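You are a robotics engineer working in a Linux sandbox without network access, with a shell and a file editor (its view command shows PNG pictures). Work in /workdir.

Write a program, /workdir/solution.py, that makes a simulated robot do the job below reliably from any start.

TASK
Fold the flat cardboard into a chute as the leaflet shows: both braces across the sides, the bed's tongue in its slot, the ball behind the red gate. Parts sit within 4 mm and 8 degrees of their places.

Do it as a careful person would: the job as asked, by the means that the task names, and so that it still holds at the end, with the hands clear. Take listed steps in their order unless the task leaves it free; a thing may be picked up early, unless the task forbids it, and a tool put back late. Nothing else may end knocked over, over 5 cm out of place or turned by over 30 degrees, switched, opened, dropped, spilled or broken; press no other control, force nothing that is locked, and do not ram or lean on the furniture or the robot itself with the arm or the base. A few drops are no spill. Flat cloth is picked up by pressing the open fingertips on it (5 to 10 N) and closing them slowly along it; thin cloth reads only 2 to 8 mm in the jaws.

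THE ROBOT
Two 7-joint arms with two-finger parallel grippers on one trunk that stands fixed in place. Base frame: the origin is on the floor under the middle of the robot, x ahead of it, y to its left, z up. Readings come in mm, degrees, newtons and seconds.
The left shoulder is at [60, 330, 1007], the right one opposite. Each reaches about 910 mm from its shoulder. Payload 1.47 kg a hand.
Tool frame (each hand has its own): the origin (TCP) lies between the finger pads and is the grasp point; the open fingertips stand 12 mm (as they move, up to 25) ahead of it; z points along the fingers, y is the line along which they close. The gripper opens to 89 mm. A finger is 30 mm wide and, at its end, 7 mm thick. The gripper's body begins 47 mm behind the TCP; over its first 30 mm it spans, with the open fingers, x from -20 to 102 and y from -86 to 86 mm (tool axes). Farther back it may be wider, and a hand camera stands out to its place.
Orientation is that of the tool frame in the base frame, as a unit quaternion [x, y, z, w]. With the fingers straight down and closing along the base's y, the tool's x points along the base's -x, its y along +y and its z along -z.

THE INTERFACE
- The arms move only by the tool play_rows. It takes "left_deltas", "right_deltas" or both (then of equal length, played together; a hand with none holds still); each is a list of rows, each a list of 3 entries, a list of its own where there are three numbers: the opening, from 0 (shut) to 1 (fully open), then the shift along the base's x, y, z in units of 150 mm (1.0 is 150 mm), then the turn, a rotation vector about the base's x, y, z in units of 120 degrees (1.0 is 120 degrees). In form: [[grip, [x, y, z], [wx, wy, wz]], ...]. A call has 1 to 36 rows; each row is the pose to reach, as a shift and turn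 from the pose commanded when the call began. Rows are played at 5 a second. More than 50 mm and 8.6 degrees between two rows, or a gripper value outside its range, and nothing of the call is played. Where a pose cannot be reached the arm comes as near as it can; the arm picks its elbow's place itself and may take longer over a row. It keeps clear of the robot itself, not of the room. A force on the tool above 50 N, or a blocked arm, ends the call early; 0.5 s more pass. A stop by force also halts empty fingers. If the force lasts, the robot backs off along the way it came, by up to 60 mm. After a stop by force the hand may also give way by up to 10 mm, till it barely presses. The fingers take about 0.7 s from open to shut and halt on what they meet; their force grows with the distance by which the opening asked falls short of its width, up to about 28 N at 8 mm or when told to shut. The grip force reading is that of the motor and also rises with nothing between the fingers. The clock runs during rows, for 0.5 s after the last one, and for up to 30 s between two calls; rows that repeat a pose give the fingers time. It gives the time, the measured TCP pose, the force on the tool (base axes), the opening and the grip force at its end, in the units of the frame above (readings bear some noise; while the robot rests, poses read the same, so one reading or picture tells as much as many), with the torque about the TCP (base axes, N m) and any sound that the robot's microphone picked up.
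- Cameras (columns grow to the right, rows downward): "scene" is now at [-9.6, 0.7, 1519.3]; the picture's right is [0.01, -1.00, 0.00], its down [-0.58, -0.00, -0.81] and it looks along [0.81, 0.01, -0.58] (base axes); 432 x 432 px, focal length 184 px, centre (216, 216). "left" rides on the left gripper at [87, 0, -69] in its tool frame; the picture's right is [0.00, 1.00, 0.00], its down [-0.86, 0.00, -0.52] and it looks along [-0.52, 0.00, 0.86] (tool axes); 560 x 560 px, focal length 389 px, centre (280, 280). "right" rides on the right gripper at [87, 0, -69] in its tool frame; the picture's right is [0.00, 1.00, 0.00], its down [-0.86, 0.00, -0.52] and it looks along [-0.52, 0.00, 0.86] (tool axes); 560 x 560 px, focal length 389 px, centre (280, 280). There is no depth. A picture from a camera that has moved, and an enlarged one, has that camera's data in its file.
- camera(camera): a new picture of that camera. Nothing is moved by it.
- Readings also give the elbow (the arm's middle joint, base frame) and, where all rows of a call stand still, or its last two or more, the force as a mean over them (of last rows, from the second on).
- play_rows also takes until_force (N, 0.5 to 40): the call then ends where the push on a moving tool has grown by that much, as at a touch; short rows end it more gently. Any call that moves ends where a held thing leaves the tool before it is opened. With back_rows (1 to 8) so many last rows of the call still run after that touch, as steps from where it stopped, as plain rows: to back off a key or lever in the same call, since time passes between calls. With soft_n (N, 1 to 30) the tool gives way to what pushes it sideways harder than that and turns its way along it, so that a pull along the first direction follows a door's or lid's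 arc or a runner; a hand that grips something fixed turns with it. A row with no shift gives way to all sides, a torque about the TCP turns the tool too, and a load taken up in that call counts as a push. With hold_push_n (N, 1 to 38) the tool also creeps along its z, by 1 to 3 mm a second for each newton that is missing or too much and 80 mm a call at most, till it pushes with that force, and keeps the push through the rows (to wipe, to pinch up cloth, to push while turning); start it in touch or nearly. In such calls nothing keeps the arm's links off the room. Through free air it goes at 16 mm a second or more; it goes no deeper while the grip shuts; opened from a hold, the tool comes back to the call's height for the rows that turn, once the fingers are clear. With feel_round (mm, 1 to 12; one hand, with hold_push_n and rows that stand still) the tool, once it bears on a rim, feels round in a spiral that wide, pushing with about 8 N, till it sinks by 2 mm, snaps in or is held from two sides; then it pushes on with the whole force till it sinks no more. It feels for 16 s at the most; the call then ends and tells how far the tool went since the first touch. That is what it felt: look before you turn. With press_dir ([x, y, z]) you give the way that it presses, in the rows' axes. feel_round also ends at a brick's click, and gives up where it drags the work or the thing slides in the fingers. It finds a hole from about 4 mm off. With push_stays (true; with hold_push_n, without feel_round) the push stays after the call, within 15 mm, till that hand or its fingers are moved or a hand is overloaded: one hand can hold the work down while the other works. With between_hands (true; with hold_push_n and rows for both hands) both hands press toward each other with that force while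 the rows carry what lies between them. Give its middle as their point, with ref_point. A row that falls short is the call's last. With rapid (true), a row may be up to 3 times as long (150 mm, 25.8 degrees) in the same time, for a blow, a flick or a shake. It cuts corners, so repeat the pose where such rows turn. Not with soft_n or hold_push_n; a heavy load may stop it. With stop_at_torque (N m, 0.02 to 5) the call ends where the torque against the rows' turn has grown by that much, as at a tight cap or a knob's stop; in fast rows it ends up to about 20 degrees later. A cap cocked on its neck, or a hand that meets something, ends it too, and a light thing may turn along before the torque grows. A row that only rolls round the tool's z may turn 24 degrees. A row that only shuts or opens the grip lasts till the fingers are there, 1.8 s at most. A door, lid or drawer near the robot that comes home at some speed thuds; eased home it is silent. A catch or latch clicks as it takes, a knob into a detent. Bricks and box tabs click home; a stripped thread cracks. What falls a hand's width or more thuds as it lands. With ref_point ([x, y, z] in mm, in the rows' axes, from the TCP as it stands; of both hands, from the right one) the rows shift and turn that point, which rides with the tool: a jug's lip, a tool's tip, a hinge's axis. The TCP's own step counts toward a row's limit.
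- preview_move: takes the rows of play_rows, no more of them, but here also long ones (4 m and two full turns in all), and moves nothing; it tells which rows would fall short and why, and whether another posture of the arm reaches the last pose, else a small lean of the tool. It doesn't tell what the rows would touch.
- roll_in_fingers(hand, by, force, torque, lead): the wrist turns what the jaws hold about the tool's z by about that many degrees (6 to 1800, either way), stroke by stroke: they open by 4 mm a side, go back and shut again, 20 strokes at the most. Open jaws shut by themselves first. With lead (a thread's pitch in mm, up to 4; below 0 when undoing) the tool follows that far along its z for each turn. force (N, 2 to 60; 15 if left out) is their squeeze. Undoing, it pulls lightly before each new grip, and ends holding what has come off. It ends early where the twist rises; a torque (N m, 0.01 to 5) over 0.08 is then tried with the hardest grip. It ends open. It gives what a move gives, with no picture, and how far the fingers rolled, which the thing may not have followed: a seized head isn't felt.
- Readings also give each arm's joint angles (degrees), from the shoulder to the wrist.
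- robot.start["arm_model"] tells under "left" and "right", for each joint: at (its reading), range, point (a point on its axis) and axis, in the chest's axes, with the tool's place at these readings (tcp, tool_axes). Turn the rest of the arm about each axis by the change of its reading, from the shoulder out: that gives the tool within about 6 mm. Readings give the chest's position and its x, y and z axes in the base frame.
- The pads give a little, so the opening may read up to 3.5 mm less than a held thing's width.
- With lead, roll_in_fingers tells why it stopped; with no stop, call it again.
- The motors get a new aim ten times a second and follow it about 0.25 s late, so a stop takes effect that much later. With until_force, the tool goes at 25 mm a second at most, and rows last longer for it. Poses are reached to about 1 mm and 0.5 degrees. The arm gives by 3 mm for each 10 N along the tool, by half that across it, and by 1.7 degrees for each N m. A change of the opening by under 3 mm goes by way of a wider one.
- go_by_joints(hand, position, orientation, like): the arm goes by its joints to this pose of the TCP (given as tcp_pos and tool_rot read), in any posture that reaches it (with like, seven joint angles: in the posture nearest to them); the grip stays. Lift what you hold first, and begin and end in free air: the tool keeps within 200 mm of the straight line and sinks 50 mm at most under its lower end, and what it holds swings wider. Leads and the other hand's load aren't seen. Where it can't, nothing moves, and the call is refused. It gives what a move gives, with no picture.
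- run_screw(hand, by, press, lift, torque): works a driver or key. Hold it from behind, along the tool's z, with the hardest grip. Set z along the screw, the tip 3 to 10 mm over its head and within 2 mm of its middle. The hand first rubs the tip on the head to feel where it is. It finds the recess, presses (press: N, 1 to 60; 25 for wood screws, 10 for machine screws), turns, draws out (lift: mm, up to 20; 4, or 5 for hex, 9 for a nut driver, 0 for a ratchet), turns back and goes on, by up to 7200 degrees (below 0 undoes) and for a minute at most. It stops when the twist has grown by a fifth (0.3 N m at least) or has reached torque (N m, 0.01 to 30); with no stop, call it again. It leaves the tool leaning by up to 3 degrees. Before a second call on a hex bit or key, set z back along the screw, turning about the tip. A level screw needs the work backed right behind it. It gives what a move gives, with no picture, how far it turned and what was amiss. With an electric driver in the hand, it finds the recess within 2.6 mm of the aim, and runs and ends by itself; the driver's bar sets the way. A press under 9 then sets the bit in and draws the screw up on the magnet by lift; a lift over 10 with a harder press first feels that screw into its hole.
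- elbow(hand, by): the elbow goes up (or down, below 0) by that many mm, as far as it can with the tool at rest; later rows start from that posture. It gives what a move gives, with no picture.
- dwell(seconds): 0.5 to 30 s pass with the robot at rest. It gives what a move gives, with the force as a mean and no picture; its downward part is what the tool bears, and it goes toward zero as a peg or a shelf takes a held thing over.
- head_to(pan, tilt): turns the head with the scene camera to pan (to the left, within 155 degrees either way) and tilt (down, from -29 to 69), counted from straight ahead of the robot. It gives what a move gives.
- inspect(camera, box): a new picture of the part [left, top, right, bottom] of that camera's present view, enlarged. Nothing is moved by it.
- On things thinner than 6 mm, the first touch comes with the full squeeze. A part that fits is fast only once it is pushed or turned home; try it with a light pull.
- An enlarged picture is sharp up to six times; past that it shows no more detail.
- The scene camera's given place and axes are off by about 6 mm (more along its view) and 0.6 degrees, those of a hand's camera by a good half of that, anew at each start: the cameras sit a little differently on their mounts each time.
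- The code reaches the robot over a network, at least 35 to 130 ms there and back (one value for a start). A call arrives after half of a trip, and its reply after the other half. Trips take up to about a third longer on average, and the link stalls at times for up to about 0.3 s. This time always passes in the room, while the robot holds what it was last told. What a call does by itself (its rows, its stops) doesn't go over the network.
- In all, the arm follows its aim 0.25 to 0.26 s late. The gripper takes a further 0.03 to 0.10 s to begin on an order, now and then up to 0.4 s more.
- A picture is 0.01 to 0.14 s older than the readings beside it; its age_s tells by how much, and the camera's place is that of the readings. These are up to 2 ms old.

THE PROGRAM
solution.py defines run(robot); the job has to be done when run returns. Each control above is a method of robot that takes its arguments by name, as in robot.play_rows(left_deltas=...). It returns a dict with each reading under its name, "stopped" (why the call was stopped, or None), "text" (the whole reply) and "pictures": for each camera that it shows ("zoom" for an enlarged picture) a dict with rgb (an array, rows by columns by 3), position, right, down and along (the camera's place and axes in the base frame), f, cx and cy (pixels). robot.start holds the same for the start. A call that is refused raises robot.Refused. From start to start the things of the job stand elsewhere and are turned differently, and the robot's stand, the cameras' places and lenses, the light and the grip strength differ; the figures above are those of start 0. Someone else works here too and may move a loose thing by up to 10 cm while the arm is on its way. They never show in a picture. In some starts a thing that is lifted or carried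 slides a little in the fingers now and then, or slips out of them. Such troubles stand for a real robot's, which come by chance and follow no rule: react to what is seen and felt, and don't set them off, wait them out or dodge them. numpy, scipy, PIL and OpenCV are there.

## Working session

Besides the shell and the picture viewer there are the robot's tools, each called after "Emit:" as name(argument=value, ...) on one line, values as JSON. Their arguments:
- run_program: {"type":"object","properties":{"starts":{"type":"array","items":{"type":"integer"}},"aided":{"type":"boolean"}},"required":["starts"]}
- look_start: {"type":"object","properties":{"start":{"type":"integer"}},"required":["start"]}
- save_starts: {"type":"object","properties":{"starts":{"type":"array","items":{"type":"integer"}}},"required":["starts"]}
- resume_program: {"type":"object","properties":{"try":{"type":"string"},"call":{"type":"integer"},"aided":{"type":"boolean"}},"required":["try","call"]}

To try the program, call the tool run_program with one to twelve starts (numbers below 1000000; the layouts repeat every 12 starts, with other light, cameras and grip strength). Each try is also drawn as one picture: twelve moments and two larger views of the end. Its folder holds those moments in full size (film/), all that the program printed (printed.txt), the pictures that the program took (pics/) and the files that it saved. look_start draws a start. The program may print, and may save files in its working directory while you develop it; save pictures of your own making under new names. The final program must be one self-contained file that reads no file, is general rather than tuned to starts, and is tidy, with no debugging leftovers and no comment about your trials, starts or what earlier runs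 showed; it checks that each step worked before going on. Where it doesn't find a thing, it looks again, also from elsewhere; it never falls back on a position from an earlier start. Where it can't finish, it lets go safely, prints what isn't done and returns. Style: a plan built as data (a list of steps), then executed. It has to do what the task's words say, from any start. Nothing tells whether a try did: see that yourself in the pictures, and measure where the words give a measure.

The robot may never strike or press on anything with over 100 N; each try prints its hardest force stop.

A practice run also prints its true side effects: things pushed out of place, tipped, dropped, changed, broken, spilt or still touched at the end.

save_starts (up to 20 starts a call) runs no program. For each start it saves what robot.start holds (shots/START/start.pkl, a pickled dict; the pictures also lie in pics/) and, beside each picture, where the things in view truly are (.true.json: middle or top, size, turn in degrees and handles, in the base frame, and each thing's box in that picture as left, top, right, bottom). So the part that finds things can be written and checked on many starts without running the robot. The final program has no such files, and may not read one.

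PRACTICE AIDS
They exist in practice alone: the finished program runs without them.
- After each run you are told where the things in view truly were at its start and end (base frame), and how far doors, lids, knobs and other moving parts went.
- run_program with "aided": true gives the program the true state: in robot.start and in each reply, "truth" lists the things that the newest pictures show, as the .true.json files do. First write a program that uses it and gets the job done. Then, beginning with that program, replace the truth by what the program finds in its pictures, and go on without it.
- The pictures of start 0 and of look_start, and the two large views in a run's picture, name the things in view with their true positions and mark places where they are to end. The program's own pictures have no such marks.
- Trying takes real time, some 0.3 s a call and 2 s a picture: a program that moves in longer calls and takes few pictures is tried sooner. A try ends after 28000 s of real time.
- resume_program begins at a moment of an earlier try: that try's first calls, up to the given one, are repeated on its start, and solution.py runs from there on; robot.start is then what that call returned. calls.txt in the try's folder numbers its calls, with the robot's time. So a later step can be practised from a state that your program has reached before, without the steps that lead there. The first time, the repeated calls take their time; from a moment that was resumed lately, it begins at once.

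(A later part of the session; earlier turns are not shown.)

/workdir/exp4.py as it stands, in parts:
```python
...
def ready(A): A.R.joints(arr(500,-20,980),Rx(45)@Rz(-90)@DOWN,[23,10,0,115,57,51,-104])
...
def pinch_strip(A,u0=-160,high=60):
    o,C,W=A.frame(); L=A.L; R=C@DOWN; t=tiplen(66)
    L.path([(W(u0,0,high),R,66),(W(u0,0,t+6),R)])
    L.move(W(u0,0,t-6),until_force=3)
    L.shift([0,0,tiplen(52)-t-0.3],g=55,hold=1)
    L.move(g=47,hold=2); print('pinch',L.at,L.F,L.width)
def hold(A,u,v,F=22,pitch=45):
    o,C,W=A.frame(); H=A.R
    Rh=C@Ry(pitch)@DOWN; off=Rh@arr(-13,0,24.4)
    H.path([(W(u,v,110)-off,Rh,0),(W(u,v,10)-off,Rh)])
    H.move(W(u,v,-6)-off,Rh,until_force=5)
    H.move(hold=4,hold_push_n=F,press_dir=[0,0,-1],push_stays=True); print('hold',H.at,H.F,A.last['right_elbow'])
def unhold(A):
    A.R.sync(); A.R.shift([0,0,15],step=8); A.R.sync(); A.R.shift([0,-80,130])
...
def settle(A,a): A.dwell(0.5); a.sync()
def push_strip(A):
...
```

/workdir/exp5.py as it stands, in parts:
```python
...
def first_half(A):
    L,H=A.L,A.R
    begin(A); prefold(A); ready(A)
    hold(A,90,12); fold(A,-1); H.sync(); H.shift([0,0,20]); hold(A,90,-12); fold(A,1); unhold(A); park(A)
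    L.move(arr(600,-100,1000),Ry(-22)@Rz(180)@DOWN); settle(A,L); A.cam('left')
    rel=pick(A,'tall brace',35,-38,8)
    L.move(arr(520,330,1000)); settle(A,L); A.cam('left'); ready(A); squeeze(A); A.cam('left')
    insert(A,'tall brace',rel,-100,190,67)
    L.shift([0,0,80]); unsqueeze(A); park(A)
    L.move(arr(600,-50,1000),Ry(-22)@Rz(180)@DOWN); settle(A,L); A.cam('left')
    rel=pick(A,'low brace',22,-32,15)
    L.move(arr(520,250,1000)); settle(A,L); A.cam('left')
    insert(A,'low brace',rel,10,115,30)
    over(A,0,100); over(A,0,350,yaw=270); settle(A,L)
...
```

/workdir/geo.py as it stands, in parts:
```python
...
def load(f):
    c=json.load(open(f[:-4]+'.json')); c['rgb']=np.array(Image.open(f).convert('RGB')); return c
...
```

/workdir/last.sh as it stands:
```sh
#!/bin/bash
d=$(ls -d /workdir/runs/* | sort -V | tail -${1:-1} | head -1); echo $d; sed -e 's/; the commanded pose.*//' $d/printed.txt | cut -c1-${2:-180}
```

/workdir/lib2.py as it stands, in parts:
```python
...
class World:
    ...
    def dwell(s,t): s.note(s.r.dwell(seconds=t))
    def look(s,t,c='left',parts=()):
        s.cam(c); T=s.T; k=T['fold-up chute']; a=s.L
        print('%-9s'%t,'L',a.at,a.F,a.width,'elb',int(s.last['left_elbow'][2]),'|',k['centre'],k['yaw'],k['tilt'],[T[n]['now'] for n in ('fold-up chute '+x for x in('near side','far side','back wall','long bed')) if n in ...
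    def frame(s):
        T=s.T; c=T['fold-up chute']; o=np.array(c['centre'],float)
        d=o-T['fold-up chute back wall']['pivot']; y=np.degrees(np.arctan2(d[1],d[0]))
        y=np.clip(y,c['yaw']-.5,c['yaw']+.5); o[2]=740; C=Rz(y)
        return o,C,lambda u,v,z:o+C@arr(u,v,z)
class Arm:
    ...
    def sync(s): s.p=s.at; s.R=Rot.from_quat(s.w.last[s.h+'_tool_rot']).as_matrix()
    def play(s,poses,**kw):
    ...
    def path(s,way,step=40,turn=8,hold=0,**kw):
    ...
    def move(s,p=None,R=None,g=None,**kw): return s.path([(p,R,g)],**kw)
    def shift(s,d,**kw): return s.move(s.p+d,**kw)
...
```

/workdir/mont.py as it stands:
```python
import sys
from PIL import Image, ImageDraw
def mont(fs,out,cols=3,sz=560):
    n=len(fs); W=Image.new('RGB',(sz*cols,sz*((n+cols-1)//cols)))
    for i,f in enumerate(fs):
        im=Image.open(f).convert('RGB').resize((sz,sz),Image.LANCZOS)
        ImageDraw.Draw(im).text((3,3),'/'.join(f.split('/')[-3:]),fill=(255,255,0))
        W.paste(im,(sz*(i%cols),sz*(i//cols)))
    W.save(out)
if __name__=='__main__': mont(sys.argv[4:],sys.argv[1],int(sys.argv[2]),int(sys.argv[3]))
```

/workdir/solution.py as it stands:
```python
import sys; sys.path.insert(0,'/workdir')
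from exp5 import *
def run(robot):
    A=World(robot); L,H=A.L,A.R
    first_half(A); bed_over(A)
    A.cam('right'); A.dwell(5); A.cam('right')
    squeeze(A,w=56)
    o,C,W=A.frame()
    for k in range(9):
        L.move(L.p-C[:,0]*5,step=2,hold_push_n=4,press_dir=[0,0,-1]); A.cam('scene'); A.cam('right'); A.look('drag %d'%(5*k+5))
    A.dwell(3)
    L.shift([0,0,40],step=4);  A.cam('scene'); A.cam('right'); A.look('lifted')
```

```bash
cd /workdir; for r in 005 006 007 008 009 010; do d=$(ls -d runs/${r}_*); echo "== $d"; ls $d | tr '\n' ' '; cat $d/solution.py | tail -n +3; sed -e 's/; the commanded pose.*//' -e 's/| R .*//' $d/printed.txt | cut -c1-150 | tail -14; done
```

```text
== runs/005_start4
calls.txt film.png printed.txt solution.py def run(robot):
    A=Arms(robot); A.cam('scene'); A.g['left']=0; A.g['right']=0.2
    o,C=A.frame(); W=lambda u,v,z:o+C@arr(u,v,z)
    loc=lambda h:C.T@(A.p(h)-o)
    n=C@arr(-0.32,0.95,0)
    r=A.move('left',hold=3,hold_push_n=3,press_dir=list(n)); A.st('push'); print(loc('left'), r['left_mean force'])
    for k in range(5):
        r=A.path('left',[(A.p('left')+[0,0,6],)],step=1.5,hold_push_n=3,press_dir=list(n)); A.st('push'); print(loc('left'))
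        A.cam('left'); A.tru()
    r=A.note(robot.dwell(seconds=2)); print(r['left_mean force'])
    A.move('left',A.p('left')+C@arr(0,-40,0))
    A.cam('left'); A.tru()
push | L [445.4 246.6 777.5] [-2.4 -0.5  0.3] 0.2 
[   3.5 -116.6   37.5]
   truth [563.0, 243.0, 741.0] -95.0 0 [('back wall', 0.0), ('far side', 0.0), ('long bed', -0.0), ('near side', 9.0)]
push | L [447.5 246.6 783.7] [ 0.1 -0.6 -0.2] 0.2 
[   3.4 -114.5   43.7]
   truth [563.0, 243.0, 741.0] -95.0 0 [('back wall', -0.0), ('far side', 0.0), ('long bed', -0.0), ('near side', 0.0)]
push | L [452.3 248.1 790.2] [ 1.  -0.3 -0.1] 0.2 
[   1.6 -109.9   50.2]
   truth [563.0, 243.0, 741.0] -95.0 0 [('back wall', -0.0), ('far side', 0.0), ('long bed', -0.0), ('near side', 0.0)]
push | L [456.4 249.7 795.5] [1.4 0.8 0.4] 0.2 
[  -0.3 -105.9   55.5]
   truth [563.0, 243.0, 741.0] -95.0 0 [('back wall', -0.0), ('far side', 0.0), ('long bed', -0.0), ('near side', 0.0)]
[0.02, -0.06, 0.0]
   truth [563.0, 243.0, 741.0] -95.0 0 [('back wall', -0.0), ('far side', 0.0), ('long bed', -0.0), ('near side', 0.0)]
== runs/006_start4
calls.txt film.png printed.txt solution.py def run(robot):
    A=Arms(robot); A.cam('scene'); A.g['left']=0; A.g['right']=0.2
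    o,C=A.frame(); W=lambda u,v,z:o+C@arr(u,v,z)
    loc=lambda h:C.T@(A.p(h)-o)
    n=C@arr(-0.32,0.95,0)
    r=A.move('left',hold=3,hold_push_n=3,press_dir=list(n)); A.st('push'); print(loc('left'), r['left_mean force'])
    p0=A.p('left'); R=A.R('left'); L=76
    out=[]
    for th in range(5,46,5):
        t=np.radians(th); out.append((p0+C@arr(0,L*(1-np.cos(t))+min(3,th*0.15),L*np.sin(t)),R,0))
    A.play('left',out); A.st('arc')
    A.cam('left'); A.tru()
    for k in range(6):
        A.move('left',A.p('left')+C@arr(0,10,-2),step=4); A.st('in')
        r=A.note(robot.dwell(seconds=1)); print(r['left_mean force'],loc('left'))
        A.cam('scene');A.cam('left'); A.tru()
    A.move('left',A.p('left')+C@arr(0,-100,0),step=10)
    A.cam('left'); A.tru()
    robot.dwell(seconds=10)
    A.cam('left'); A.tru()
in | L [500.9 242.3 813.6] [ 0.1 -0.3  0. ] 0.2 
[-0.07, 0.18, 0.0] [  4.  -61.3  73.5]
   truth [564.0, 243.0, 741.0] -95.0 0 [('back wall', -0.0), ('far side', 0.0), ('long bed', -0.0), ('near side', 0.0)]
in | L [510.2 241.5 811.5] [-0.5 -0.5  0.9] 0.2 
[-0.03, -0.14, 0.08] [  3.6 -51.8  71.2]
   truth [564.0, 243.0, 741.0] -95.0 0 [('back wall', -0.0), ('far side', 0.0), ('long bed', -0.0), ('near side', 0.0)]
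in | L [520.5 240.8 809. ] [0.  0.2 0.7] 0.2 
[-0.19, -0.08, 0.11] [  4.1 -41.3  69. ]
   truth [564.0, 243.0, 741.0] -95.0 0 [('back wall', -0.0), ('far side', 0.0), ('long bed', -0.0), ('near side', 0.0)]
in | L [530.1 240.5 807.2] [-0.4  0.3  0.5] 0.2 
[0.11, 0.06, -0.04] [  3.9 -30.9  67.2]
   truth [564.0, 243.0, 741.0] -95.0 0 [('back wall', -0.0), ('far side', 0.0), ('long bed', -0.0), ('near side', 0.0)]
   truth [564.0, 243.0, 741.0] -95.0 0 [('back wall', -0.0), ('far side', 0.0), ('long bed', -0.0), ('near side', 0.0)]
   truth [564.0, 243.0, 741.0] -95.0 0 [('back wall', -0.0), ('far side', 0.0), ('long bed', -0.0), ('near side', 0.0)]
== runs/007_start4
calls.txt film.png printed.txt solution.py import pickle
def run(robot):
    A=Arms(robot)
    A.move('right',A.p('right'),Rz(-90)@DOWN,g=1)
    Rr=Rx(50)@Rz(-90)@DOWN
    A.move('right',[480,0,900],Rr)
    A.move('left',[480,230,960],Rz(90)@DOWN,g=0,hold=2)
    Rr=Rx(110)@Rz(-90)@DOWN
    A.move('right',[480,20,900],Rr,hold=2)
    def shot(n):
        c=A.cam('right'); A.st(n); print(A.last['left_tool_rot'])
        robot.start['pictures']['right']=c
        A.zoom('right',A.p('left')+[0,0,25],65)
    shot('closed front')
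    A.move('left',g=1,hold=4); shot('open front')
    A.move('left',g=0.5,hold=4); shot('half front')
    A.move('left',R=Rz(180)@DOWN,g=0,hold=4); shot('closed side')
    A.move('left',g=1,hold=4); shot('open side')
closed front | L [479.5 230.2 959.8] [-0.2  0.3  0.4] 0.0 
[-0.707, 0.708, 0.0, 0.0]
open front | L [479.5 230.1 959.8] [-0.6  0.3  0.1] 88.5 
[-0.707, 0.708, 0.0, 0.0]
half front | L [479.5 230.1 959.8] [-0.4  0.4 -0.2] 45.1 
[-0.707, 0.708, 0.0, 0.0]
closed side | L [479.7 229.9 959.9] [ 0.  -0.4 -1. ] 0.2 
[1.0, -0.001, -0.001, 0.001]
open side | L [479.7 229.9 959.9] [-0.4 -0.4  0.4] 88.8 
[1.0, -0.001, -0.001, 0.001]
== runs/008_start4
calls.txt film.png printed.txt solution.py def run(robot):
    A=Arms(robot)
    o,C=A.frame(); W=lambda u,v,z:o+C@arr(u,v,z)
    loc=lambda h:C.T@(A.p(h)-o)
    Rh=C@Ry(45)@DOWN
    tip=lambda P,R,d=25:P-R[:,2]*d
    A.move('right',A.p('right'),Rz(-90)@DOWN,g=0.35)
    A.path('right',[(tip(W(70,0,100),Rh),Rh),(tip(W(70,0,20),Rh),Rh)])
    A.move('right',tip(W(70,0,0),Rh),Rh,until_force=5); A.st('touch')
    r=A.move('right',hold=4,hold_push_n=25,press_dir=[0,0,-1],push_stays=True); A.st('hold')
    u=-25; v=-(149-(u+130)*0.343); s=-1
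    # tool y along the edge normal, camera toward -u
    Rl=C@Rz(19)@Rx(4)@DOWN
    n=C@arr(-0.326,0.946,0)
    off=Rl@arr(0,-44.4,12.5)
    A.path('left',[(W(u,v,100)-6*n-off,Rl,1),(W(u,v,10)-6*n-off,Rl,1)])
    A.move('left',W(u,v,-6)-6*n-off,until_force=3); A.st('table'); print(loc('left')+C.T@off)
    A.cam('left'); A.tru()
    A.move('left',A.p('left')+[0,0,0.3]+n*14,until_force=2,step=2); A.st('edge'); print(loc('left')+C.T@off)
    r=A.move('left',hold=2,hold_push_n=4,press_dir=list(n)); A.st('push'); print(loc('left')+C.T@off, r['left_mean force'])
    p0=A.p('left'); R=A.R('left'); L=-v-28
    out=[]
    for th in [0,0,2,5,9,13,17,21,25,30,35,40,45]:
        t=np.radians(th); out.append((p0+C@arr(0,L*(1-np.cos(t)),L*np.sin(t)),R,1))
    A.play('left',out,hold_push_n=4,press_dir=list(n)); A.st('arc');print(loc('left')+C.T@off)
    A.cam('left'); A.tru()
    r=A.note(robot.dwell(seconds=2)); print(r['left_mean force'])
    A.zoom('scene',W(0,0,0),220); A.tru()
table | L [464.5 273.1 890.1] [-0.4  0.2  0. ] 88.7 
[ -14.  -136.2  134.5]
   truth [559.0, 242.0, 741.0] -93.0 0 [('back wall', -0.0), ('far side', 0.0), ('long bed', -0.0), ('near side', 0.1)]
  ! left hand out of reach, approached as far as the arm can: row 5 (row 5: joint 2, 7 at its end (1 is at the shoulder); short by 4.0 mm and 1.0 degr
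edge | L [469.4 274.  889.9] [ 0.   0.  -0.4] 88.7 
[ -15.2 -131.3  134.3]
push | L [472.5 275.4 889.3] [ 0.4  0.  -0.7] 88.7 
[ -16.7 -128.3  133.7] [0.01, -0.1, -0.13]
  ! left hand out of reach, approached as far as the arm can: row 1 (row 1: joint 7 at its end (1 is at the shoulder); short by 0.0 mm and 0.0 degrees
arc | L [472.4 275.4 889.3] [0.  0.2 0.2] 88.7 
[ -16.7 -128.4  133.7]
   truth [560.0, 242.0, 741.0] -93.0 0 [('back wall', -0.0), ('far side', 0.0), ('long bed', -0.0), ('near side', 0.1)]
[0.1, -0.32, -0.07]
   truth [560.0, 242.0, 741.0] -93.0 0 [('back wall', -0.0), ('far side', 0.0), ('long bed', -0.0), ('near side', 0.1)]
== runs/009_start4
calls.txt film.png printed.txt solution.py def run(robot):
    A=Arms(robot)
    o,C=A.frame(); W=lambda u,v,z:o+C@arr(u,v,z)
    loc=lambda h:C.T@(A.p(h)-o)
    Rh=C@Ry(45)@DOWN
    tip=lambda P,R,d=25:P-R[:,2]*d
    A.move('right',A.p('right'),Rz(-90)@DOWN,g=0.35)
    A.path('right',[(tip(W(70,0,100),Rh),Rh),(tip(W(70,0,20),Rh),Rh)])
    A.move('right',tip(W(70,0,0),Rh),Rh,until_force=5); A.st('touch')
    r=A.move('right',hold=4,hold_push_n=25,press_dir=[0,0,-1],push_stays=True); A.st('hold')
    u=-25; v=-(149-(u+130)*0.343); s=-1
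    # tool y along the edge normal, camera toward -u
    Rl=C@Rz(19)@Rx(4)@DOWN
    n=C@arr(-0.326,0.946,0)
    off=Rl@arr(0,-44.4,12.5); print(C.T@off)
    A.path('left',[(W(u,v,250)-6*n-off,Rl,1),(W(u,v,100)-6*n-off,Rl,1),(W(u,v,10)-6*n-off,Rl,1)])
    A.move('left',W(u,v,-6)-6*n-off,until_force=3); A.st('table'); print(loc('left')+C.T@off)
    A.cam('left'); A.tru()
    A.move('left',A.p('left')+[0,0,0.3]+n*14,until_force=2,step=2); A.st('edge'); print(loc('left')+C.T@off)
    r=A.move('left',hold=2,hold_push_n=4,press_dir=list(n)); A.st('push'); print(loc('left')+C.T@off, r['left_mean force'])
    p0=A.p('left'); R=A.R('left'); L=-v-28
    out=[]
    for th in [0,0,2,5,9,13,17,21,25,30,35,40,45]:
        t=np.radians(th); out.append((p0+C@arr(0,L*(1-np.cos(t)),L*np.sin(t)),R,1))
    A.play('left',out,hold_push_n=4,press_dir=list(n)); A.st('arc');print(loc('left')+C.T@off)
    A.cam('left'); A.tru()
    r=A.note(robot.dwell(seconds=2)); print(r['left_mean force'])
    A.zoom('scene',W(0,0,0),220); A.tru()
  STOP stopped in row 1 (left hand): the force on the tool changed by as much as was asked
table | L [483.3 280.9 755.6] [-0.1  0.2  0.9] 88.7 
[ -22.8 -117.8    0. ]
   truth [560.0, 242.0, 741.0] -93.0 0 [('back wall', -0.0), ('far side', 0.0), ('long bed', -0.0), ('near side', 0.1)]
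  STOP stopped in row 2 (left hand): the force on the tool changed by as much as was asked
edge | L [483.  281.  755.5] [-1.5 -0.3  1.8] 88.7 
[ -22.9 -118.1   -0.1]
push | L [485.4 281.5 755.4] [-0.5 -1.4  2.2] 88.7 
[ -23.5 -115.7   -0.2] [-0.84, -0.36, 2.02]
arc | L [528.5 285.9 814.7] [-0.2 -0.4  0.6] 88.7 
[-30.2 -72.9  59.1]
   truth [560.0, 242.0, 741.0] -93.0 0 [('back wall', -0.0), ('far side', 0.0), ('long bed', -0.0), ('near side', 0.1)]
[0.04, -0.09, -0.05]
   truth [560.0, 242.0, 741.0] -93.0 0 [('back wall', -0.0), ('far side', 0.0), ('long bed', -0.0), ('near side', 0.1)]
== runs/010_start4
calls.txt film.png printed.txt solution.py def run(robot):
    A=Arms(robot); A.cam('left'); A.g['right']=0.35
    o,C=A.frame(); W=lambda u,v,z:o+C@arr(u,v,z)
    loc=lambda h:C.T@(A.p(h)-o)
    u=-25; v=-(149-(u+130)*0.343); s=-1
    n=C@arr(-0.326,0.946,0)
    off=A.R('left')@arr(0,-44.4,12.5)
    A.move('left',A.p('left')+[0,0,0.7]); A.st('up'); print(loc('left')+C.T@off)
    A.move('left',A.p('left')+n*14,until_force=3,step=2); A.st('edge'); print(loc('left')+C.T@off)
    r=A.move('left',hold=4,hold_push_n=4,press_dir=list(n)); A.st('push'); print(loc('left')+C.T@off, r['left_mean force'])
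    p0=A.p('left'); R=A.R('left'); L=-v-28
    out=[]
    for th in [0,0,0,2,5,9,13,17,21,25,30,35,40,45]:
        t=np.radians(th); out.append((p0+C@arr(0,L*(1-np.cos(t)),L*np.sin(t)),R,1))
    A.play('left',out,hold_push_n=4,press_dir=list(n)); A.st('arc');print(loc('left')+C.T@off)
    A.cam('left'); A.tru()
    r=A.note(robot.dwell(seconds=2)); print(r['left_mean force'])
    A.cam('scene'); A.tru()
up | L [481.4 280.3 755.7] [1.  0.  2.1] 88.7 
[ -19.9 -121.5    0.2]
  STOP stopped in row 2 (left hand): the force on the tool changed by as much as was asked
edge | L [480.7 280.7 755.3] [-0.5  1.5  1.6] 88.7 
[ -20.3 -122.3   -0.2]
push | L [484.6 281.7 755.6] [-1.6 -0.7  3.4] 88.7 
[ -21.5 -118.4    0.1] [-1.14, -0.23, 2.83]
arc | L [528.7 286.2 814.5] [-0.6  0.3  0.1] 88.7 
[-28.3 -74.6  59. ]
   truth [560.0, 242.0, 741.0] -93.0 0 [('back wall', -0.0), ('far side', 0.0), ('long bed', -0.0), ('near side', 0.1)]
[0.05, -0.1, -0.06]
   truth [560.0, 242.0, 741.0] -93.0 0 [('back wall', -0.0), ('far side', 0.0), ('long bed', -0.0), ('near side', 0.1)]
```

```bash
cd /workdir; python - <<'E'
import json,glob,numpy as np
for s in range(12):
    T={}
    for f in glob.glob(f'shots/{s}/pics/*.true.json'):
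        for t in json.load(open(f))['things']: T[t['name']]=t
    c=T.get('fold-up chute')
    if not c: print(s,list(T)); continue
    o=np.array(c['centre'][:2]); U=np.array([np.cos(np.radians(c['yaw'])),np.sin(np.radians(c['yaw']))])
    d=lambda u:round(np.linalg.norm(o+u*U-[60,330]))
    print(s,c['centre'],c['yaw'],'reach',d(-160),d(-300),d(-415),'R',round(np.linalg.norm(o+90*U-[60,-330])),[(n[:5],T[n]['centre'],T[n]['yaw']) for n in ('tall brace','low brace','red gate','orange ball') if n in T])
E
```

```text
0 [684.0, 202.0, 741.0] -98.0 reach 647 687 738 R 755 [('tall ', [709.0, -68.0, 785.0], -2.0), ('low b', [717.0, 2.0, 767.0], -2.0), ('red g', [587.0, 7.0, 784.0], -2.0), ('orang', [589.0, -63.0, 771.0], -92.0)]
1 [626.0, 145.0, 741.0] -93.0 reach 575 593 631 R 681 [('tall ', [699.0, -169.0, 785.0], 1.0), ('low b', [702.0, -99.0, 767.0], 1.0), ('red g', [572.0, -102.0, 784.0], 1.0), ('orang', [492.0, -241.0, 761.0], 120.0)]
2 [604.0, 121.0, 741.0] -102.0 reach 580 612 660 R 638 [('tall ', [710.0, -177.0, 785.0], -6.0), ('low b', [723.0, -108.0, 767.0], -6.0), ('red g', [594.0, -94.0, 784.0], -6.0), ('orang', [591.0, -164.0, 771.0], -96.0)]
3 [591.0, 131.0, 741.0] -109.0 reach 585 634 694 R 627 [('tall ', [729.0, -140.0, 785.0], -1.0), ('low b', [735.0, -70.0, 767.0], -1.0), ('red g', [605.0, -69.0, 784.0], -1.0), ('orang', [609.0, -139.0, 771.0], -95.0)]
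4 [558.0, 240.0, 741.0] -93.0 reach 511 555 613 R 688 [('tall ', [611.0, -71.0, 785.0], -3.0), ('low b', [620.0, -1.0, 767.0], -3.0), ('red g', [490.0, 6.0, 784.0], -3.0), ('orang', [491.0, -64.0, 771.0], -93.0)]
5 [643.0, 167.0, 741.0] -95.0 reach 597 624 668 R 705 [('tall ', [751.0, -122.0, 785.0], 0.0), ('low b', [756.0, -52.0, 767.0], 0.0), ('red g', [626.0, -53.0, 784.0], 0.0), ('orang', [631.0, -123.0, 771.0], -90.0)]
6 [671.0, 174.0, 741.0] -95.0 reach 625 653 696 R 732 [('tall ', [713.0, -142.0, 785.0], -12.0), ('low b', [732.0, -74.0, 767.0], -12.0), ('red g', [605.0, -48.0, 784.0], -12.0), ('orang', [596.0, -118.0, 771.0], -102.0)]
7 [637.0, 144.0, 741.0] -86.0 reach 566 567 594 R 698 [('tall ', [712.0, -179.0, 785.0], -3.0), ('low b', [721.0, -109.0, 767.0], -3.0), ('red g', [591.0, -101.0, 784.0], -3.0), ('orang', [592.0, -171.0, 771.0], -93.0)]
8 [601.0, 202.0, 741.0] -109.0 reach 594 657 726 R 679 [('tall ', [612.0, -120.0, 785.0], -4.0), ('low b', [621.0, -50.0, 767.0], -4.0), ('red g', [491.0, -42.0, 784.0], -4.0), ('orang', [492.0, -113.0, 771.0], -94.0)]
9 [649.0, 67.0, 741.0] -92.0 reach 603 601 622 R 661 [('tall ', [705.0, -220.0, 785.0], 9.0), ('low b', [699.0, -150.0, 767.0], 9.0), ('red g', [571.0, -171.0, 784.0], 9.0), ('orang', [587.0, -239.0, 771.0], -81.0)]
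10 [623.0, 193.0, 741.0] -88.0 reach 558 576 615 R 713 [('tall ', [662.0, -77.0, 785.0], -2.0), ('low b', [670.0, -7.0, 767.0], -2.0), ('red g', [540.0, -2.0, 784.0], -2.0), ('orang', [542.0, -72.0, 771.0], -92.0)]
11 [716.0, 161.0, 741.0] -91.0 reach 659 674 707 R 768 [('tall ', [726.0, -132.0, 785.0], -8.0), ('low b', [741.0, -63.0, 767.0], -8.0), ('red g', [613.0, -45.0, 784.0], -8.0), ('orang', [608.0, -115.0, 771.0], -98.0)]
```

```bash
cd /workdir; cat >> exp5.py <<'E'
def prelift(A,u0=-350,a1=75,wait=8):
    o,C,W=A.frame(); L=A.L
    pinch_strip(A,u0=u0,high=200)
    p0,R0,g=L.p,L.R,L.g; V=C[:,1]; H1=W(-130,0,1.5)
    pose=lambda a:(H1+rot(V,a)@(p0-H1),rot(V,a)@R0,g)
    L.play([pose(a) for a in np.linspace(0,a1,20)[1:]]); A.cam('scene'); A.look('up')
    A.dwell(wait); L.move(g=75,hold=2)
    L.path([(L.p+[0,0,60],),(W(-200,0,300),R0)]); A.cam('scene'); A.look('rest')
def grip_wall(A,d=58,depth=13):
    L=A.L; settle(A,L); o,C,W=A.frame(); a=A.T['fold-up chute back wall']['now']
    Q=C@Ry(a); P=W(-130,0,1.5)+Q@arr(-d,0,0); R=Q@DOWN; n=Q[:,2]
    L.path([(P+n*80,R,75),(P+n*(22-depth),)],step=20)
    L.move(g=30,hold=4); print('wall',L.at,L.F,L.width,A.last['left_gripper_force'])
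    return o,C
def roll2(A,o,C,s,a,wait=6):
    L=A.L; p1,R,g=L.p,L.R,L.g; U=C[:,0]
    P=o+s*28*C[:,1]+[0,0,1.5]; out=[]
    for k in np.linspace(0,a,int(a/6)+2)[1:]:
        Q=rot(U,-s*k); out.append((P+Q@(p1-P)+[0,0,3*min(1,k/30)],Q@R,g))
    L.play(out+out[-1:]*wait); A.look('roll'); print(L.width)
    L.play(out[::-1][1:]+[(p1,R,g)]); A.cam('scene'); A.look('back')
def prefold(A):
    L=A.L; o,C,W=A.frame(); b=(arr(*A.T['tall brace']['centre'])+A.T['red gate']['centre'])/2
    ready(A); hold(A,75,0); prelift(A); unhold(A); A.R.move(arr(450,-100,1000))
    o,C=grip_wall(A); roll2(A,o,C,-1,50)
    o2=arr(min(550,o[0]-60),max(o[1],b[1]+75+85+130),740); C2=Rz(-90); Q=C2@C.T
    L.move(o2+Q@(L.p-o)+[0,0,1],Q@L.R,step=15,turn=2); L.shift([0,0,-1]); A.look('dragged')
    roll2(A,o2,C2,1,43)
    L.move(g=75,hold=2); L.shift(-L.R[:,2]*60); L.move(arr(o2[0],o2[1]+100,1000),Rz(225)@DOWN); A.look('up')
def bed_over(A):
    L,H=A.L,A.R
    ready(A); hold(A,75,0)
    o,C,W=A.frame(); L.move(W(-400,0,350),C@DOWN)
    tcp,lk,c,s=push_strip(A)
    L.play([(tcp(-100-200*c(t),81+200*s(t)),L.R,6) for t in np.linspace(112,140,12)],)
    H.sync(); H.shift([0,0,8],step=4); H.shift([0,-170,60]); lk('free')
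    r=lambda t:np.interp(t,[140,190],[200,150])
    L.play([(tcp(-100-r(t)*c(t),81+r(t)*s(t)),L.R,6) for t in np.linspace(140,190,24)],)
    L.shift([0,0,-40],step=4,until_force=3); lk('down')
E
sed -i 's/begin(A); prefold(A); ready(A)/begin(A); prefold(A)/' exp5.py
```

```text
(no output)
```

Emit:
run_program(starts=[11], aided=true)

```text
start 11: the program crashed; ended at 237 s after 158 calls; force stops 1, the hardest at 50 N; side effects: fr card is still touched; picture: runs/035_start11/film.png
truly, at the start (base frame, mm): fold-up chute middle [716.0, 161.0, 741.0], turned -91.0 degrees; tall brace middle [726.0, -132.0, 785.0], turned -8.0 degrees; low brace middle [741.0, -63.0, 767.0], turned -8.0 degrees; red gate middle [613.0, -45.0, 784.0], turned -8.0 degrees; orange ball middle [608.0, -115.0, 771.0], turned -98.0 degrees; fold-up chute near side middle [647.0, 187.0, 741.0], turned to 0.0 degrees (shut 90.0, open 0.0)
truly, at the end (base frame, mm): fold-up chute middle [556.0, 240.0, 741.0], turned -84.0 degrees; tall brace middle [537.0, 336.0, 785.0], turned 4.0 degrees; fold-up chute near side middle [486.0, 257.0, 755.0], turned to 18.9 degrees (shut 90.0, open 0.0); fold-up chute far side middle [621.0, 272.0, 752.0], turned to 15.0 degrees (shut 90.0, open 0.0); fold-up chute long bed middle [520.0, 564.0, 826.0], turned to -1.7 degrees (shut 109.0, open 0.0); fold-up chute back wall middle [537.0, 408.0, 759.0], turned to 24.5 degrees (shut 90.0, open 0.0); small parts board middle [672.0, -90.0, 751.0], turned -98.0 degrees; chute leaflet middle [1001.0, 205.0, 873.0], turned -96.0 degrees
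truly, parts that move: fold-up chute near side turns from 90 (shut) to 0 (open) degrees: 0 at the start, 0 to 121.4 on the way, 18.9 at the end; fold-up chute back wall turns from 90 (shut) to 0 (open) degrees: -0 at the start, -0 to 71.9 on the way, 24.5 at the end; fold-up chute long bed turns from 109 (shut) to 0 (open) degrees: 0 at the start, -2.4 to 5.8 on the way, -1.7 at the end; fold-up chute far side turns from 90 (shut) to 0 (open) degrees: 0 at the start, 0 to 41.2 on the way, 15 at the end
4, -1.8] ([741.0, -65.0, 767.0], -8.0, 0)
in 30     L [501.8 220.9 772.9] [-0.2 -0.2  0.8] 0.1 elb 1088 | [554.0, 237.0, 748.0] -83.0 13 [15.7, 14.0, 24.4, -1.8] ([741.0, -65.0, 767.0], -8.0, 0)
left it   L [455.2 215.8 882.2] [0.3 0.2 0.5] 19.9 elb 1124 | [553.0, 238.0, 741.0] -84.0 0 [17.3, 14.2, 24.2, -1.8] ([741.0, -65.0, 767.0], -8.0, 0)
over      L [ 553.4  338.5 1002.9] [ 0.2 -0.5 -0.2] 19.9 elb 1172 | [553.0, 238.0, 741.0] -84.0 0 [17.3, 14.2, 24.2, -1.8]
  ! left hand out of reach, approached as far as the arm can: row 5 (row 5: joint 6, 7 at its end (1 is at the shoulder); short by 9.0 mm and 3.0 degrees)
  STOP None
over      L [551.  435.  999.6] [ 0.2  0.4 -0.2] 19.9 elb 1169 | [553.0, 238.0, 741.0] -84.0 0 [17.3, 14.2, 24.2, -1.8]
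joints right [16.8, 3.4, 5.3, 121.1, 56.1, 51.8, -103.4] [127.6, -307.9, 1294.9] [ 0.5  0.2 -0.6] None
hold [561.9 158.8 770. ] [-5.1 -5.8 20.3] [287.3, -204.7, 1149.1]
  ! left hand out of reach, approached as far as the arm can: row 1 (row 1: joint 6, 7 at its end (1 is at the shoulder); short by 20.0 mm and 5.0 degrees)
  STOP None
  ! left hand out of reach, approached as far as the arm can: row 1 (row 1: joint 6, 7 at its end (1 is at the shoulder); short by 11.0 mm and 3.0 degrees)
  STOP None
beside    L [541.6 466.9 997.2] [0.3 0.5 0.1] 18.0 elb 1164 | [556.0, 240.0, 741.0] -84.0 0 [18.9, 15.0, 24.5, -1.7]
Traceback (most recent call last):
  File "solution.py", line 5, in run
    first_half(A); bed_over(A)
                   ~~~~~~~~^^^
  File "/workdir/exp5.py", line 99, in bed_over
    tcp,lk,c,s=push_strip(A)
               ~~~~~~~~~~^^^
  File "/workdir/exp4.py", line 57, in push_strip
    L.play([(tcp(-130-r(t)*c(t),r(t)*s(t)-30),R,6) for t in np.linspace(a,b,12)]); lk('arc %d'%b)
    ~~~~~~^^^^^^^^^^^^^^^^^^^^^^^^^^^^^^^^^^^^^^^^^^^^^^^^^^^^^^^^^^^^^^^^^^^^^^^
  File "/workdir/lib2.py", line 42, in play
    r=s.w.note(s.w.r.play_rows(**{s.h+'_deltas':rows},**kw)); s.p,s.R,s.g=c[-1]
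               ~~~~~~~~~~~~~~~^^^^^^^^^^^^^^^^^^^^^^^^^^^^^
Refused: row 1 steps farther than a row can; nothing moved
```

```bash
cd /workdir; ./last.sh 1 170
```

```text
/workdir/runs/035_start11
joints left [1.6, -2.8, -10.0, 104.7, -0.5, 78.1, 81.8] [99.6, 340.9, 1301.4] [-0.5  0.4 -0.1] None
joints right [9.0, -36.4, -0.7, 130.5, -0.4, 85.7, -81.5] [-68.0, -350.4, 1272.6] [-0.3  0.4  0.2] None
survey    L [ 658.   361.7 1021.4] [ 0.   0.7 -0.2] 88.6 elb 1251 | [716.0, 161.0, 741.0] -91.0 0 [0.0, 0.0, -0.0, 0.0]
joints right [17.6, 3.2, 4.6, 121.3, 56.3, 51.6, -103.1] [125.5, -304.7, 1296.7] [0.3 0.4 0.2] None
hold [716.6  79.2 770. ] [-7.6 -4.6 20.8] [336.0, -227.2, 1062.3]
pinch [726.3 512.6 762.8] [-0.1 -0.9  4.4] 50.6
up        L [723.4 329.9 958.9] [1.3 0.8 1.6] 50.6 elb 1082 | [720.0, 164.0, 741.0] -91.0 0 [0.1, 0.1, 71.9, 5.2]
rest      L [ 723.8  362.5 1036.4] [0. 0. 1.] 75.0 elb 1128 | [721.0, 164.0, 741.0] -91.0 0 [0.1, 0.1, 21.4, -2.4]
wall [722.8 340.7 772.7] [0.2 0.  0.5] 49.7 28.1
roll      L [689.5 344.  787.4] [0.7 0.3 0.2] 49.7 elb 1107 | [710.0, 164.0, 766.0] -91.0 50 [48.0, -0.0, 21.4, -2.1]
49.7
back      L [723.4 342.4 774.7] [ 0.6 -0.7 -0.5] 49.7 elb 1139 | [718.0, 164.0, 742.0] -92.0 0 [21.0, 0.0, 22.7, -2.1]
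dragged   L [551.3 381.3 774.5] [-0.3 -1.  -0.8] 49.7 elb 1252 | [552.0, 203.0, 742.0] -90.0 0 [20.3, -0.0, 22.3, -2.1]
roll      L [578.5 382.  787.6] [0.1 0.1 1.3] 49.7 elb 1102 | [555.0, 204.0, 763.0] -91.0 43 [20.3, 41.2, 21.9, -2.1]
49.7
back      L [549.7 381.6 774. ] [0.3 1.1 2.2] 49.7 elb 1251 | [551.0, 204.0, 741.0] -90.0 0 [20.3, 17.6, 22.9, -2.1]
up        L [ 553.7  301.4 1002.5] [ 0.1 -0.1  0. ] 74.7 elb 1293 | [550.0, 204.0, 741.0] -90.0 0 [20.3, 17.6, 22.9, -2.1]
hold [561.3 105.5 770.3] [-6.5 -5.  21.4] [284.8, -236.9, 1178.0]
limit     L [551.3 245.7 823.6] [-0.4  0.2  1.1] 0.0 elb 1273 | [559.0, 207.0, 741.0] -93.0 0 [121.4, 16.6, 23.8, -2.0]
released  L [458.5 243.9 944.9] [-0.3  0.4 -0.9] 0.0 elb 1307 | [559.0, 207.0, 741.0] -93.0 0 [69.5, 16.6, 23.8, -2.0]
hold [542.7 104.1 769.3] [-6.1 -5.5 22.7] [277.6, -242.6, 1187.6]
  STOP stopped in row 17 (right hand): the force on the tool passed its limit at 50 N (the readings are from after the stop)
limit     L [561.1 248.5 825.3] [-0.1 -0.6 -0.1] 0.0 elb 1271 | [534.0, 220.0, 741.0] -89.0 0 [65.1, 19.3, 24.4, -1.8]
released  L [655.5 244.4 943.5] [-0.2 -0.2  0.1] 0.0 elb 1244 | [534.0, 220.0, 741.0] -89.0 0 [65.1, 19.3, 24.4, -1.8]
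joints right [8.7, -36.4, -0.7, 130.6, -0.3, 85.7, -81.7] [-70.8, -350.3, 1272.3] [-0.7 -0.4 -0.5] None
at        L [ 659.3 -123.7  824.3] [-0.6  0.3 -0.2] 29.6 elb 1161 | [534.0, 220.0, 741.0] -89.0 0 [65.1, 19.3, 24.4, -1.8] ([726.0, -132.0, 785.0], -8.0, 0)
gripped   L [ 659.4 -123.6  824.2] [-0.8  0.8 -0.3] 2.7 elb 1161 | [534.0, 220.0, 741.0] -89.0 0 [65.1, 19.3, 24.4, -1.8] ([726.0, -133.0, 785.0], -8.0, 0)
lifting   L [ 659.3 -123.3  838.6] [-0.9 -0.3  0.4] 2.7 elb 1168 | [534.0, 220.0, 741.0] -89.0 0 [65.1, 19.3, 24.4, -1.8] ([726.0, -133.0, 800.0], -8.0, 0)
lifted    L [ 660.1 -122.6  971.9] [-0.3  1.  -0.2] 2.7 elb 1210 | [534.0, 220.0, 741.0] -89.0 0 [65.1, 19.3, 24.4, -1.8] ([727.0, -132.0, 933.0], -8.0, 0)
joints right [16.5, 3.1, 5.5, 121.4, 56.3, 51.6, -103.4] [126.4, -305.3, 1297.2] [-0.4 -0.5 -0.4] None
squeezed  L [516.9 330.8 997.9] [ 0.9  0.2 -0.2] 2.7 elb 1285 | [540.0, 234.0, 741.0] -85.0 0 [65.1, 15.2, 25.2, -1.8]
57.6 0.1
over      L [467.  326.8 936.2] [-0.1  0.4 -1. ] 2.7 elb 1290 | [540.0, 234.0, 741.0] -85.0 0 [65.1, 15.2, 25.2, -1.8] ([535.0, 332.0, 898.0], 5.0, 1)
in 149    L [467.  326.4 895.3] [-0.1  0.5 -0.4] 2.7 elb 1300 | [540.0, 234.0, 741.0] -85.0 0 [65.1, 15.2, 25.2, -1.8] ([535.0, 332.0, 857.0], 5.0, 1)
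in 108    L [466.9 326.6 853.2] [ 0.9 -0.6  0.6] 2.7 elb 1301 | [542.0, 235.0, 741.0] -84.0 0 [55.6, 15.2, 25.1, -1.8] ([534.0, 332.0, 815.0], 5.0, 1)
in 67     L [466.4 328.7 815.7] [0.1 0.2 1.9] 2.7 elb 1290 | [555.0, 237.0, 741.0] -83.0 0 [0.3, 6.7, 24.4, -1.8] ([534.0, 334.0, 778.0], 4.0, 1)
left it   L [399.3 319.8 913. ] [0.  0.7 0.1] 20.0 elb 1252 | [555.0, 237.0, 741.0] -83.0 0 [17.2, 13.4, 24.4, -1.8] ([536.0, 334.0, 784.0], 4.0, 3)
joints right [8.7, -36.3, -0.7, 130.4, -0.2, 85.8, -81.9] [-67.6, -351.5, 1275.8] [ 0.1 -0.4  0.2] None
  ! left hand out of reach, approached as far as the arm can: row 9 (row 9: joint 6, 7 at its end (1 is at the shoulder); short by 23.0 mm and 1.0 degrees)
  STOP None
  ! left hand out of reach, approached as far as the arm can: row 1 (row 1: joint 6, 7 at its end (1 is at the shoulder); short by 34.0 mm and 1.0 degrees)
  STOP None
  ! left hand out of reach, approached as far as the arm can: row 1 (row 1: joint 6, 7 at its end (1 is at the shoulder); short by 9.0 mm and 0.0 degrees)
  STOP None
at        L [560.6  34.8 989.9] [-0.2 -0.1  0.1] 30.1 elb 1078 | [555.0, 237.0, 741.0] -83.0 0 [17.2, 13.4, 24.4, -1.8] ([741.0, -65.0, 767.0], -8.0, 0)
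gripped   L [560.8  34.  988.9] [-0.7 -1.1  0.1] 0.1 elb 1078 | [555.0, 237.0, 741.0] -83.0 0 [17.2, 13.4, 24.4, -1.8] ([741.0, -65.0, 767.0], -8.0, 0)
  ! left hand out of reach, approached as far as the arm can: row 5 (row 5: joint 6, 7 at its end (1 is at the shoulder); short by 5.0 mm and 0.0 degrees)
  STOP None
lifting   L [566.6  32.5 975.7] [-0.4  0.1 -0.5] 0.1 elb 1064 | [555.0, 237.0, 741.0] -83.0 0 [17.2, 13.4, 24.4, -1.8] ([741.0, -65.0, 767.0], -8.0, 0)
  ! left hand out of reach, approached as far as the arm can: row 1 (row 1: joint 7 at its end (1 is at the shoulder); short by 36.0 mm and 0.0 degrees)
  STOP None
lifted    L [567.7  31.1 974.9] [ 0.4 -0.5  0.5] 0.1 elb 1078 | [555.0, 237.0, 741.0] -83.0 0 [17.2, 13.4, 24.4, -1.8] ([741.0, -65.0, 767.0], -8.0, 0)
over      L [500.5 221.6 859.3] [-0.1  0.   0.6] 0.1 elb 1117 | [555.0, 237.0, 741.0] -83.0 0 [17.2, 13.4, 24.4, -1.8] ([741.0, -65.0, 767.0], -8.0, 0)
in 86     L [502.7 220.6 829. ] [ 0.  -0.1 -0.2] 0.1 elb 1108 | [555.0, 237.0, 741.0] -83.0 0 [17.2, 13.4, 24.4, -1.8] ([741.0, -65.0, 767.0], -8.0, 0)
in 58     L [502.7 219.6 802.3] [ 0.   0.9 -0.4] 0.1 elb 1102 | [555.0, 237.0, 741.0] -83.0 0 [17.2, 13.4, 24.4, -1.8] ([741.0, -65.0, 767.0], -8.0, 0)
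in 30     L [501.8 220.9 772.9] [-0.2 -0.2  0.8] 0.1 elb 1088 | [554.0, 237.0, 748.0] -83.0 13 [15.7, 14.0, 24.4, -1.8] ([741.0, -65.0, 767.0], -8.0, 0)
left it   L [455.2 215.8 882.2] [0.3 0.2 0.5] 19.9 elb 1124 | [553.0, 238.0, 741.0] -84.0 0 [17.3, 14.2, 24.2, -1.8] ([741.0, -65.0, 767.0], -8.0, 0)
over      L [ 553.4  338.5 1002.9] [ 0.2 -0.5 -0.2] 19.9 elb 1172 | [553.0, 238.0, 741.0] -84.0 0 [17.3, 14.2, 24.2, -1.8]
  ! left hand out of reach, approached as far as the arm can: row 5 (row 5: joint 6, 7 at its end (1 is at the shoulder); short by 9.0 mm and 3.0 degrees)
  STOP None
over      L [551.  435.  999.6] [ 0.2  0.4 -0.2] 19.9 elb 1169 | [553.0, 238.0, 741.0] -84.0 0 [17.3, 14.2, 24.2, -1.8]
joints right [16.8, 3.4, 5.3, 121.1, 56.1, 51.8, -103.4] [127.6, -307.9, 1294.9] [ 0.5  0.2 -0.6] None
hold [561.9 158.8 770. ] [-5.1 -5.8 20.3] [287.3, -204.7, 1149.1]
  ! left hand out of reach, approached as far as the arm can: row 1 (row 1: joint 6, 7 at its end (1 is at the shoulder); short by 20.0 mm and 5.0 degrees)
  STOP None
  ! left hand out of reach, approached as far as the arm can: row 1 (row 1: joint 6, 7 at its end (1 is at the shoulder); short by 11.0 mm and 3.0 degrees)
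  STOP None
beside    L [541.6 466.9 997.2] [0.3 0.5 0.1] 18.0 elb 1164 | [556.0, 240.0, 741.0] -84.0 0 [18.9, 15.0, 24.5, -1.7]
Traceback (most recent call last):
  File "solution.py", line 5, in run
    first_half(A); bed_over(A)
                   ~~~~~~~~^^^
  File "/workdir/exp5.py", line 99, in bed_over
    tcp,lk,c,s=push_strip(A)
               ~~~~~~~~~~^^^
  File "/workdir/exp4.py", line 57, in push_strip
    L.play([(tcp(-130-r(t)*c(t),r(t)*s(t)-30),R,6) for t in np.linspace(a,b,12)]); lk('arc %d'%b)
    ~~~~~~^^^^^^^^^^^^^^^^^^^^^^^^^^^^^^^^^^^^^^^^^^^^^^^^^^^^^^^^^^^^^^^^^^^^^^^
  File "/workdir/lib2.py", line 42, in play
    r=s.w.note(s.w.r.play_rows(**{s.h+'_deltas':rows},**kw)); s.p,s.R,s.g=c[-1]
               ~~~~~~~~~~~~~~~^^^^^^^^^^^^^^^^^^^^^^^^^^^^^
Refused: row 1 steps farther than a row can; nothing moved
```

```bash
cd /workdir; sed -n 48,85p runs/035_start11/calls.txt | tr '\n' ';'; ls runs/035_start11/film; ls runs/035_start11/pics | grep png | sed -n 10,26p | tr '\n' ' '
```

```text
48 81.4 s play_rows;49 83.0 s play_rows;50 84.1 s dwell;51 84.2 s camera;52 86.9 s play_rows;53 91.1 s play_rows;54 92.8 s play_rows;55 95.5 s play_rows;56 95.6 s camera;57 108.2 s dwell;58 111.6 s play_rows;59 111.7 s camera;60 112.5 s play_rows;61 114.3 s play_rows;62 115.4 s play_rows;63 117.0 s play_rows;64 118.0 s dwell;65 118.2 s camera;66 121.3 s play_rows;67 125.1 s play_rows;68 127.1 s play_rows;69 129.5 s play_rows;70 129.6 s camera;71 142.3 s dwell;72 145.7 s play_rows;73 145.8 s camera;74 146.8 s play_rows;75 148.2 s play_rows;76 150.1 s go_by_joints;77 153.2 s play_rows;78 154.3 s dwell;79 154.4 s camera;80 155.7 s play_rows;81 155.8 s camera;82 158.7 s play_rows;83 158.8 s camera;84 160.6 s play_rows;85 160.7 s camera;00_0s.png
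01_13s.png
02_30s.png
03_49s.png
04_63s.png
05_80s.png
06_108s.png
07_130s.png
08_159s.png
09_199s.png
10_234s.png
11_237s.png
029_left.png 039_left.png 042_scene.png 043_left.png 046_left.png 049_left.png 051_scene.png 052_left.png 056_left.png 062_left.png 069_left.png 073_left.png 080_left.png 087_left.png 091_left.png 098_left.png 100_left.png 
```

```bash
cd /workdir; python mont.py m.png 3 520 runs/035_start11/pics/{056_left,062_left,069_left,073_left}.png runs/035_start11/film/{06_108s,07_130s}.png
```

```text
(no output)
```

View /workdir/m.png

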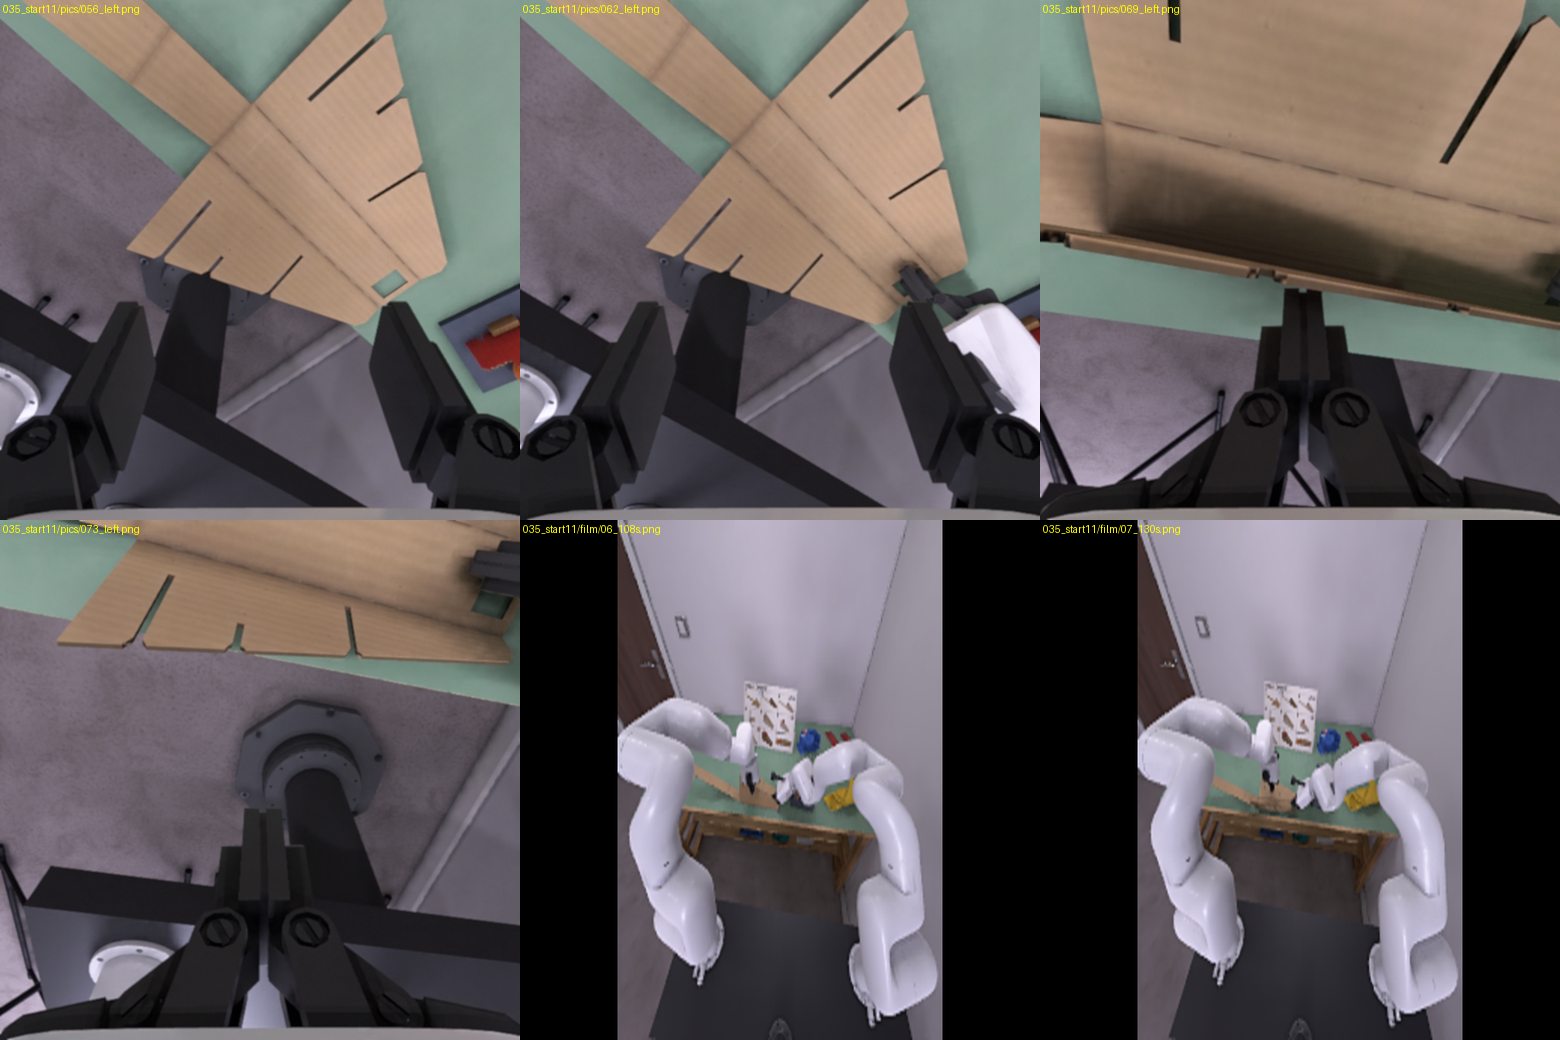

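```bash
cd /workdir; python mont.py m.png 3 520 runs/035_start11/pics/{080_left,087_left,091_left}.png
```

```text
(no output)
```

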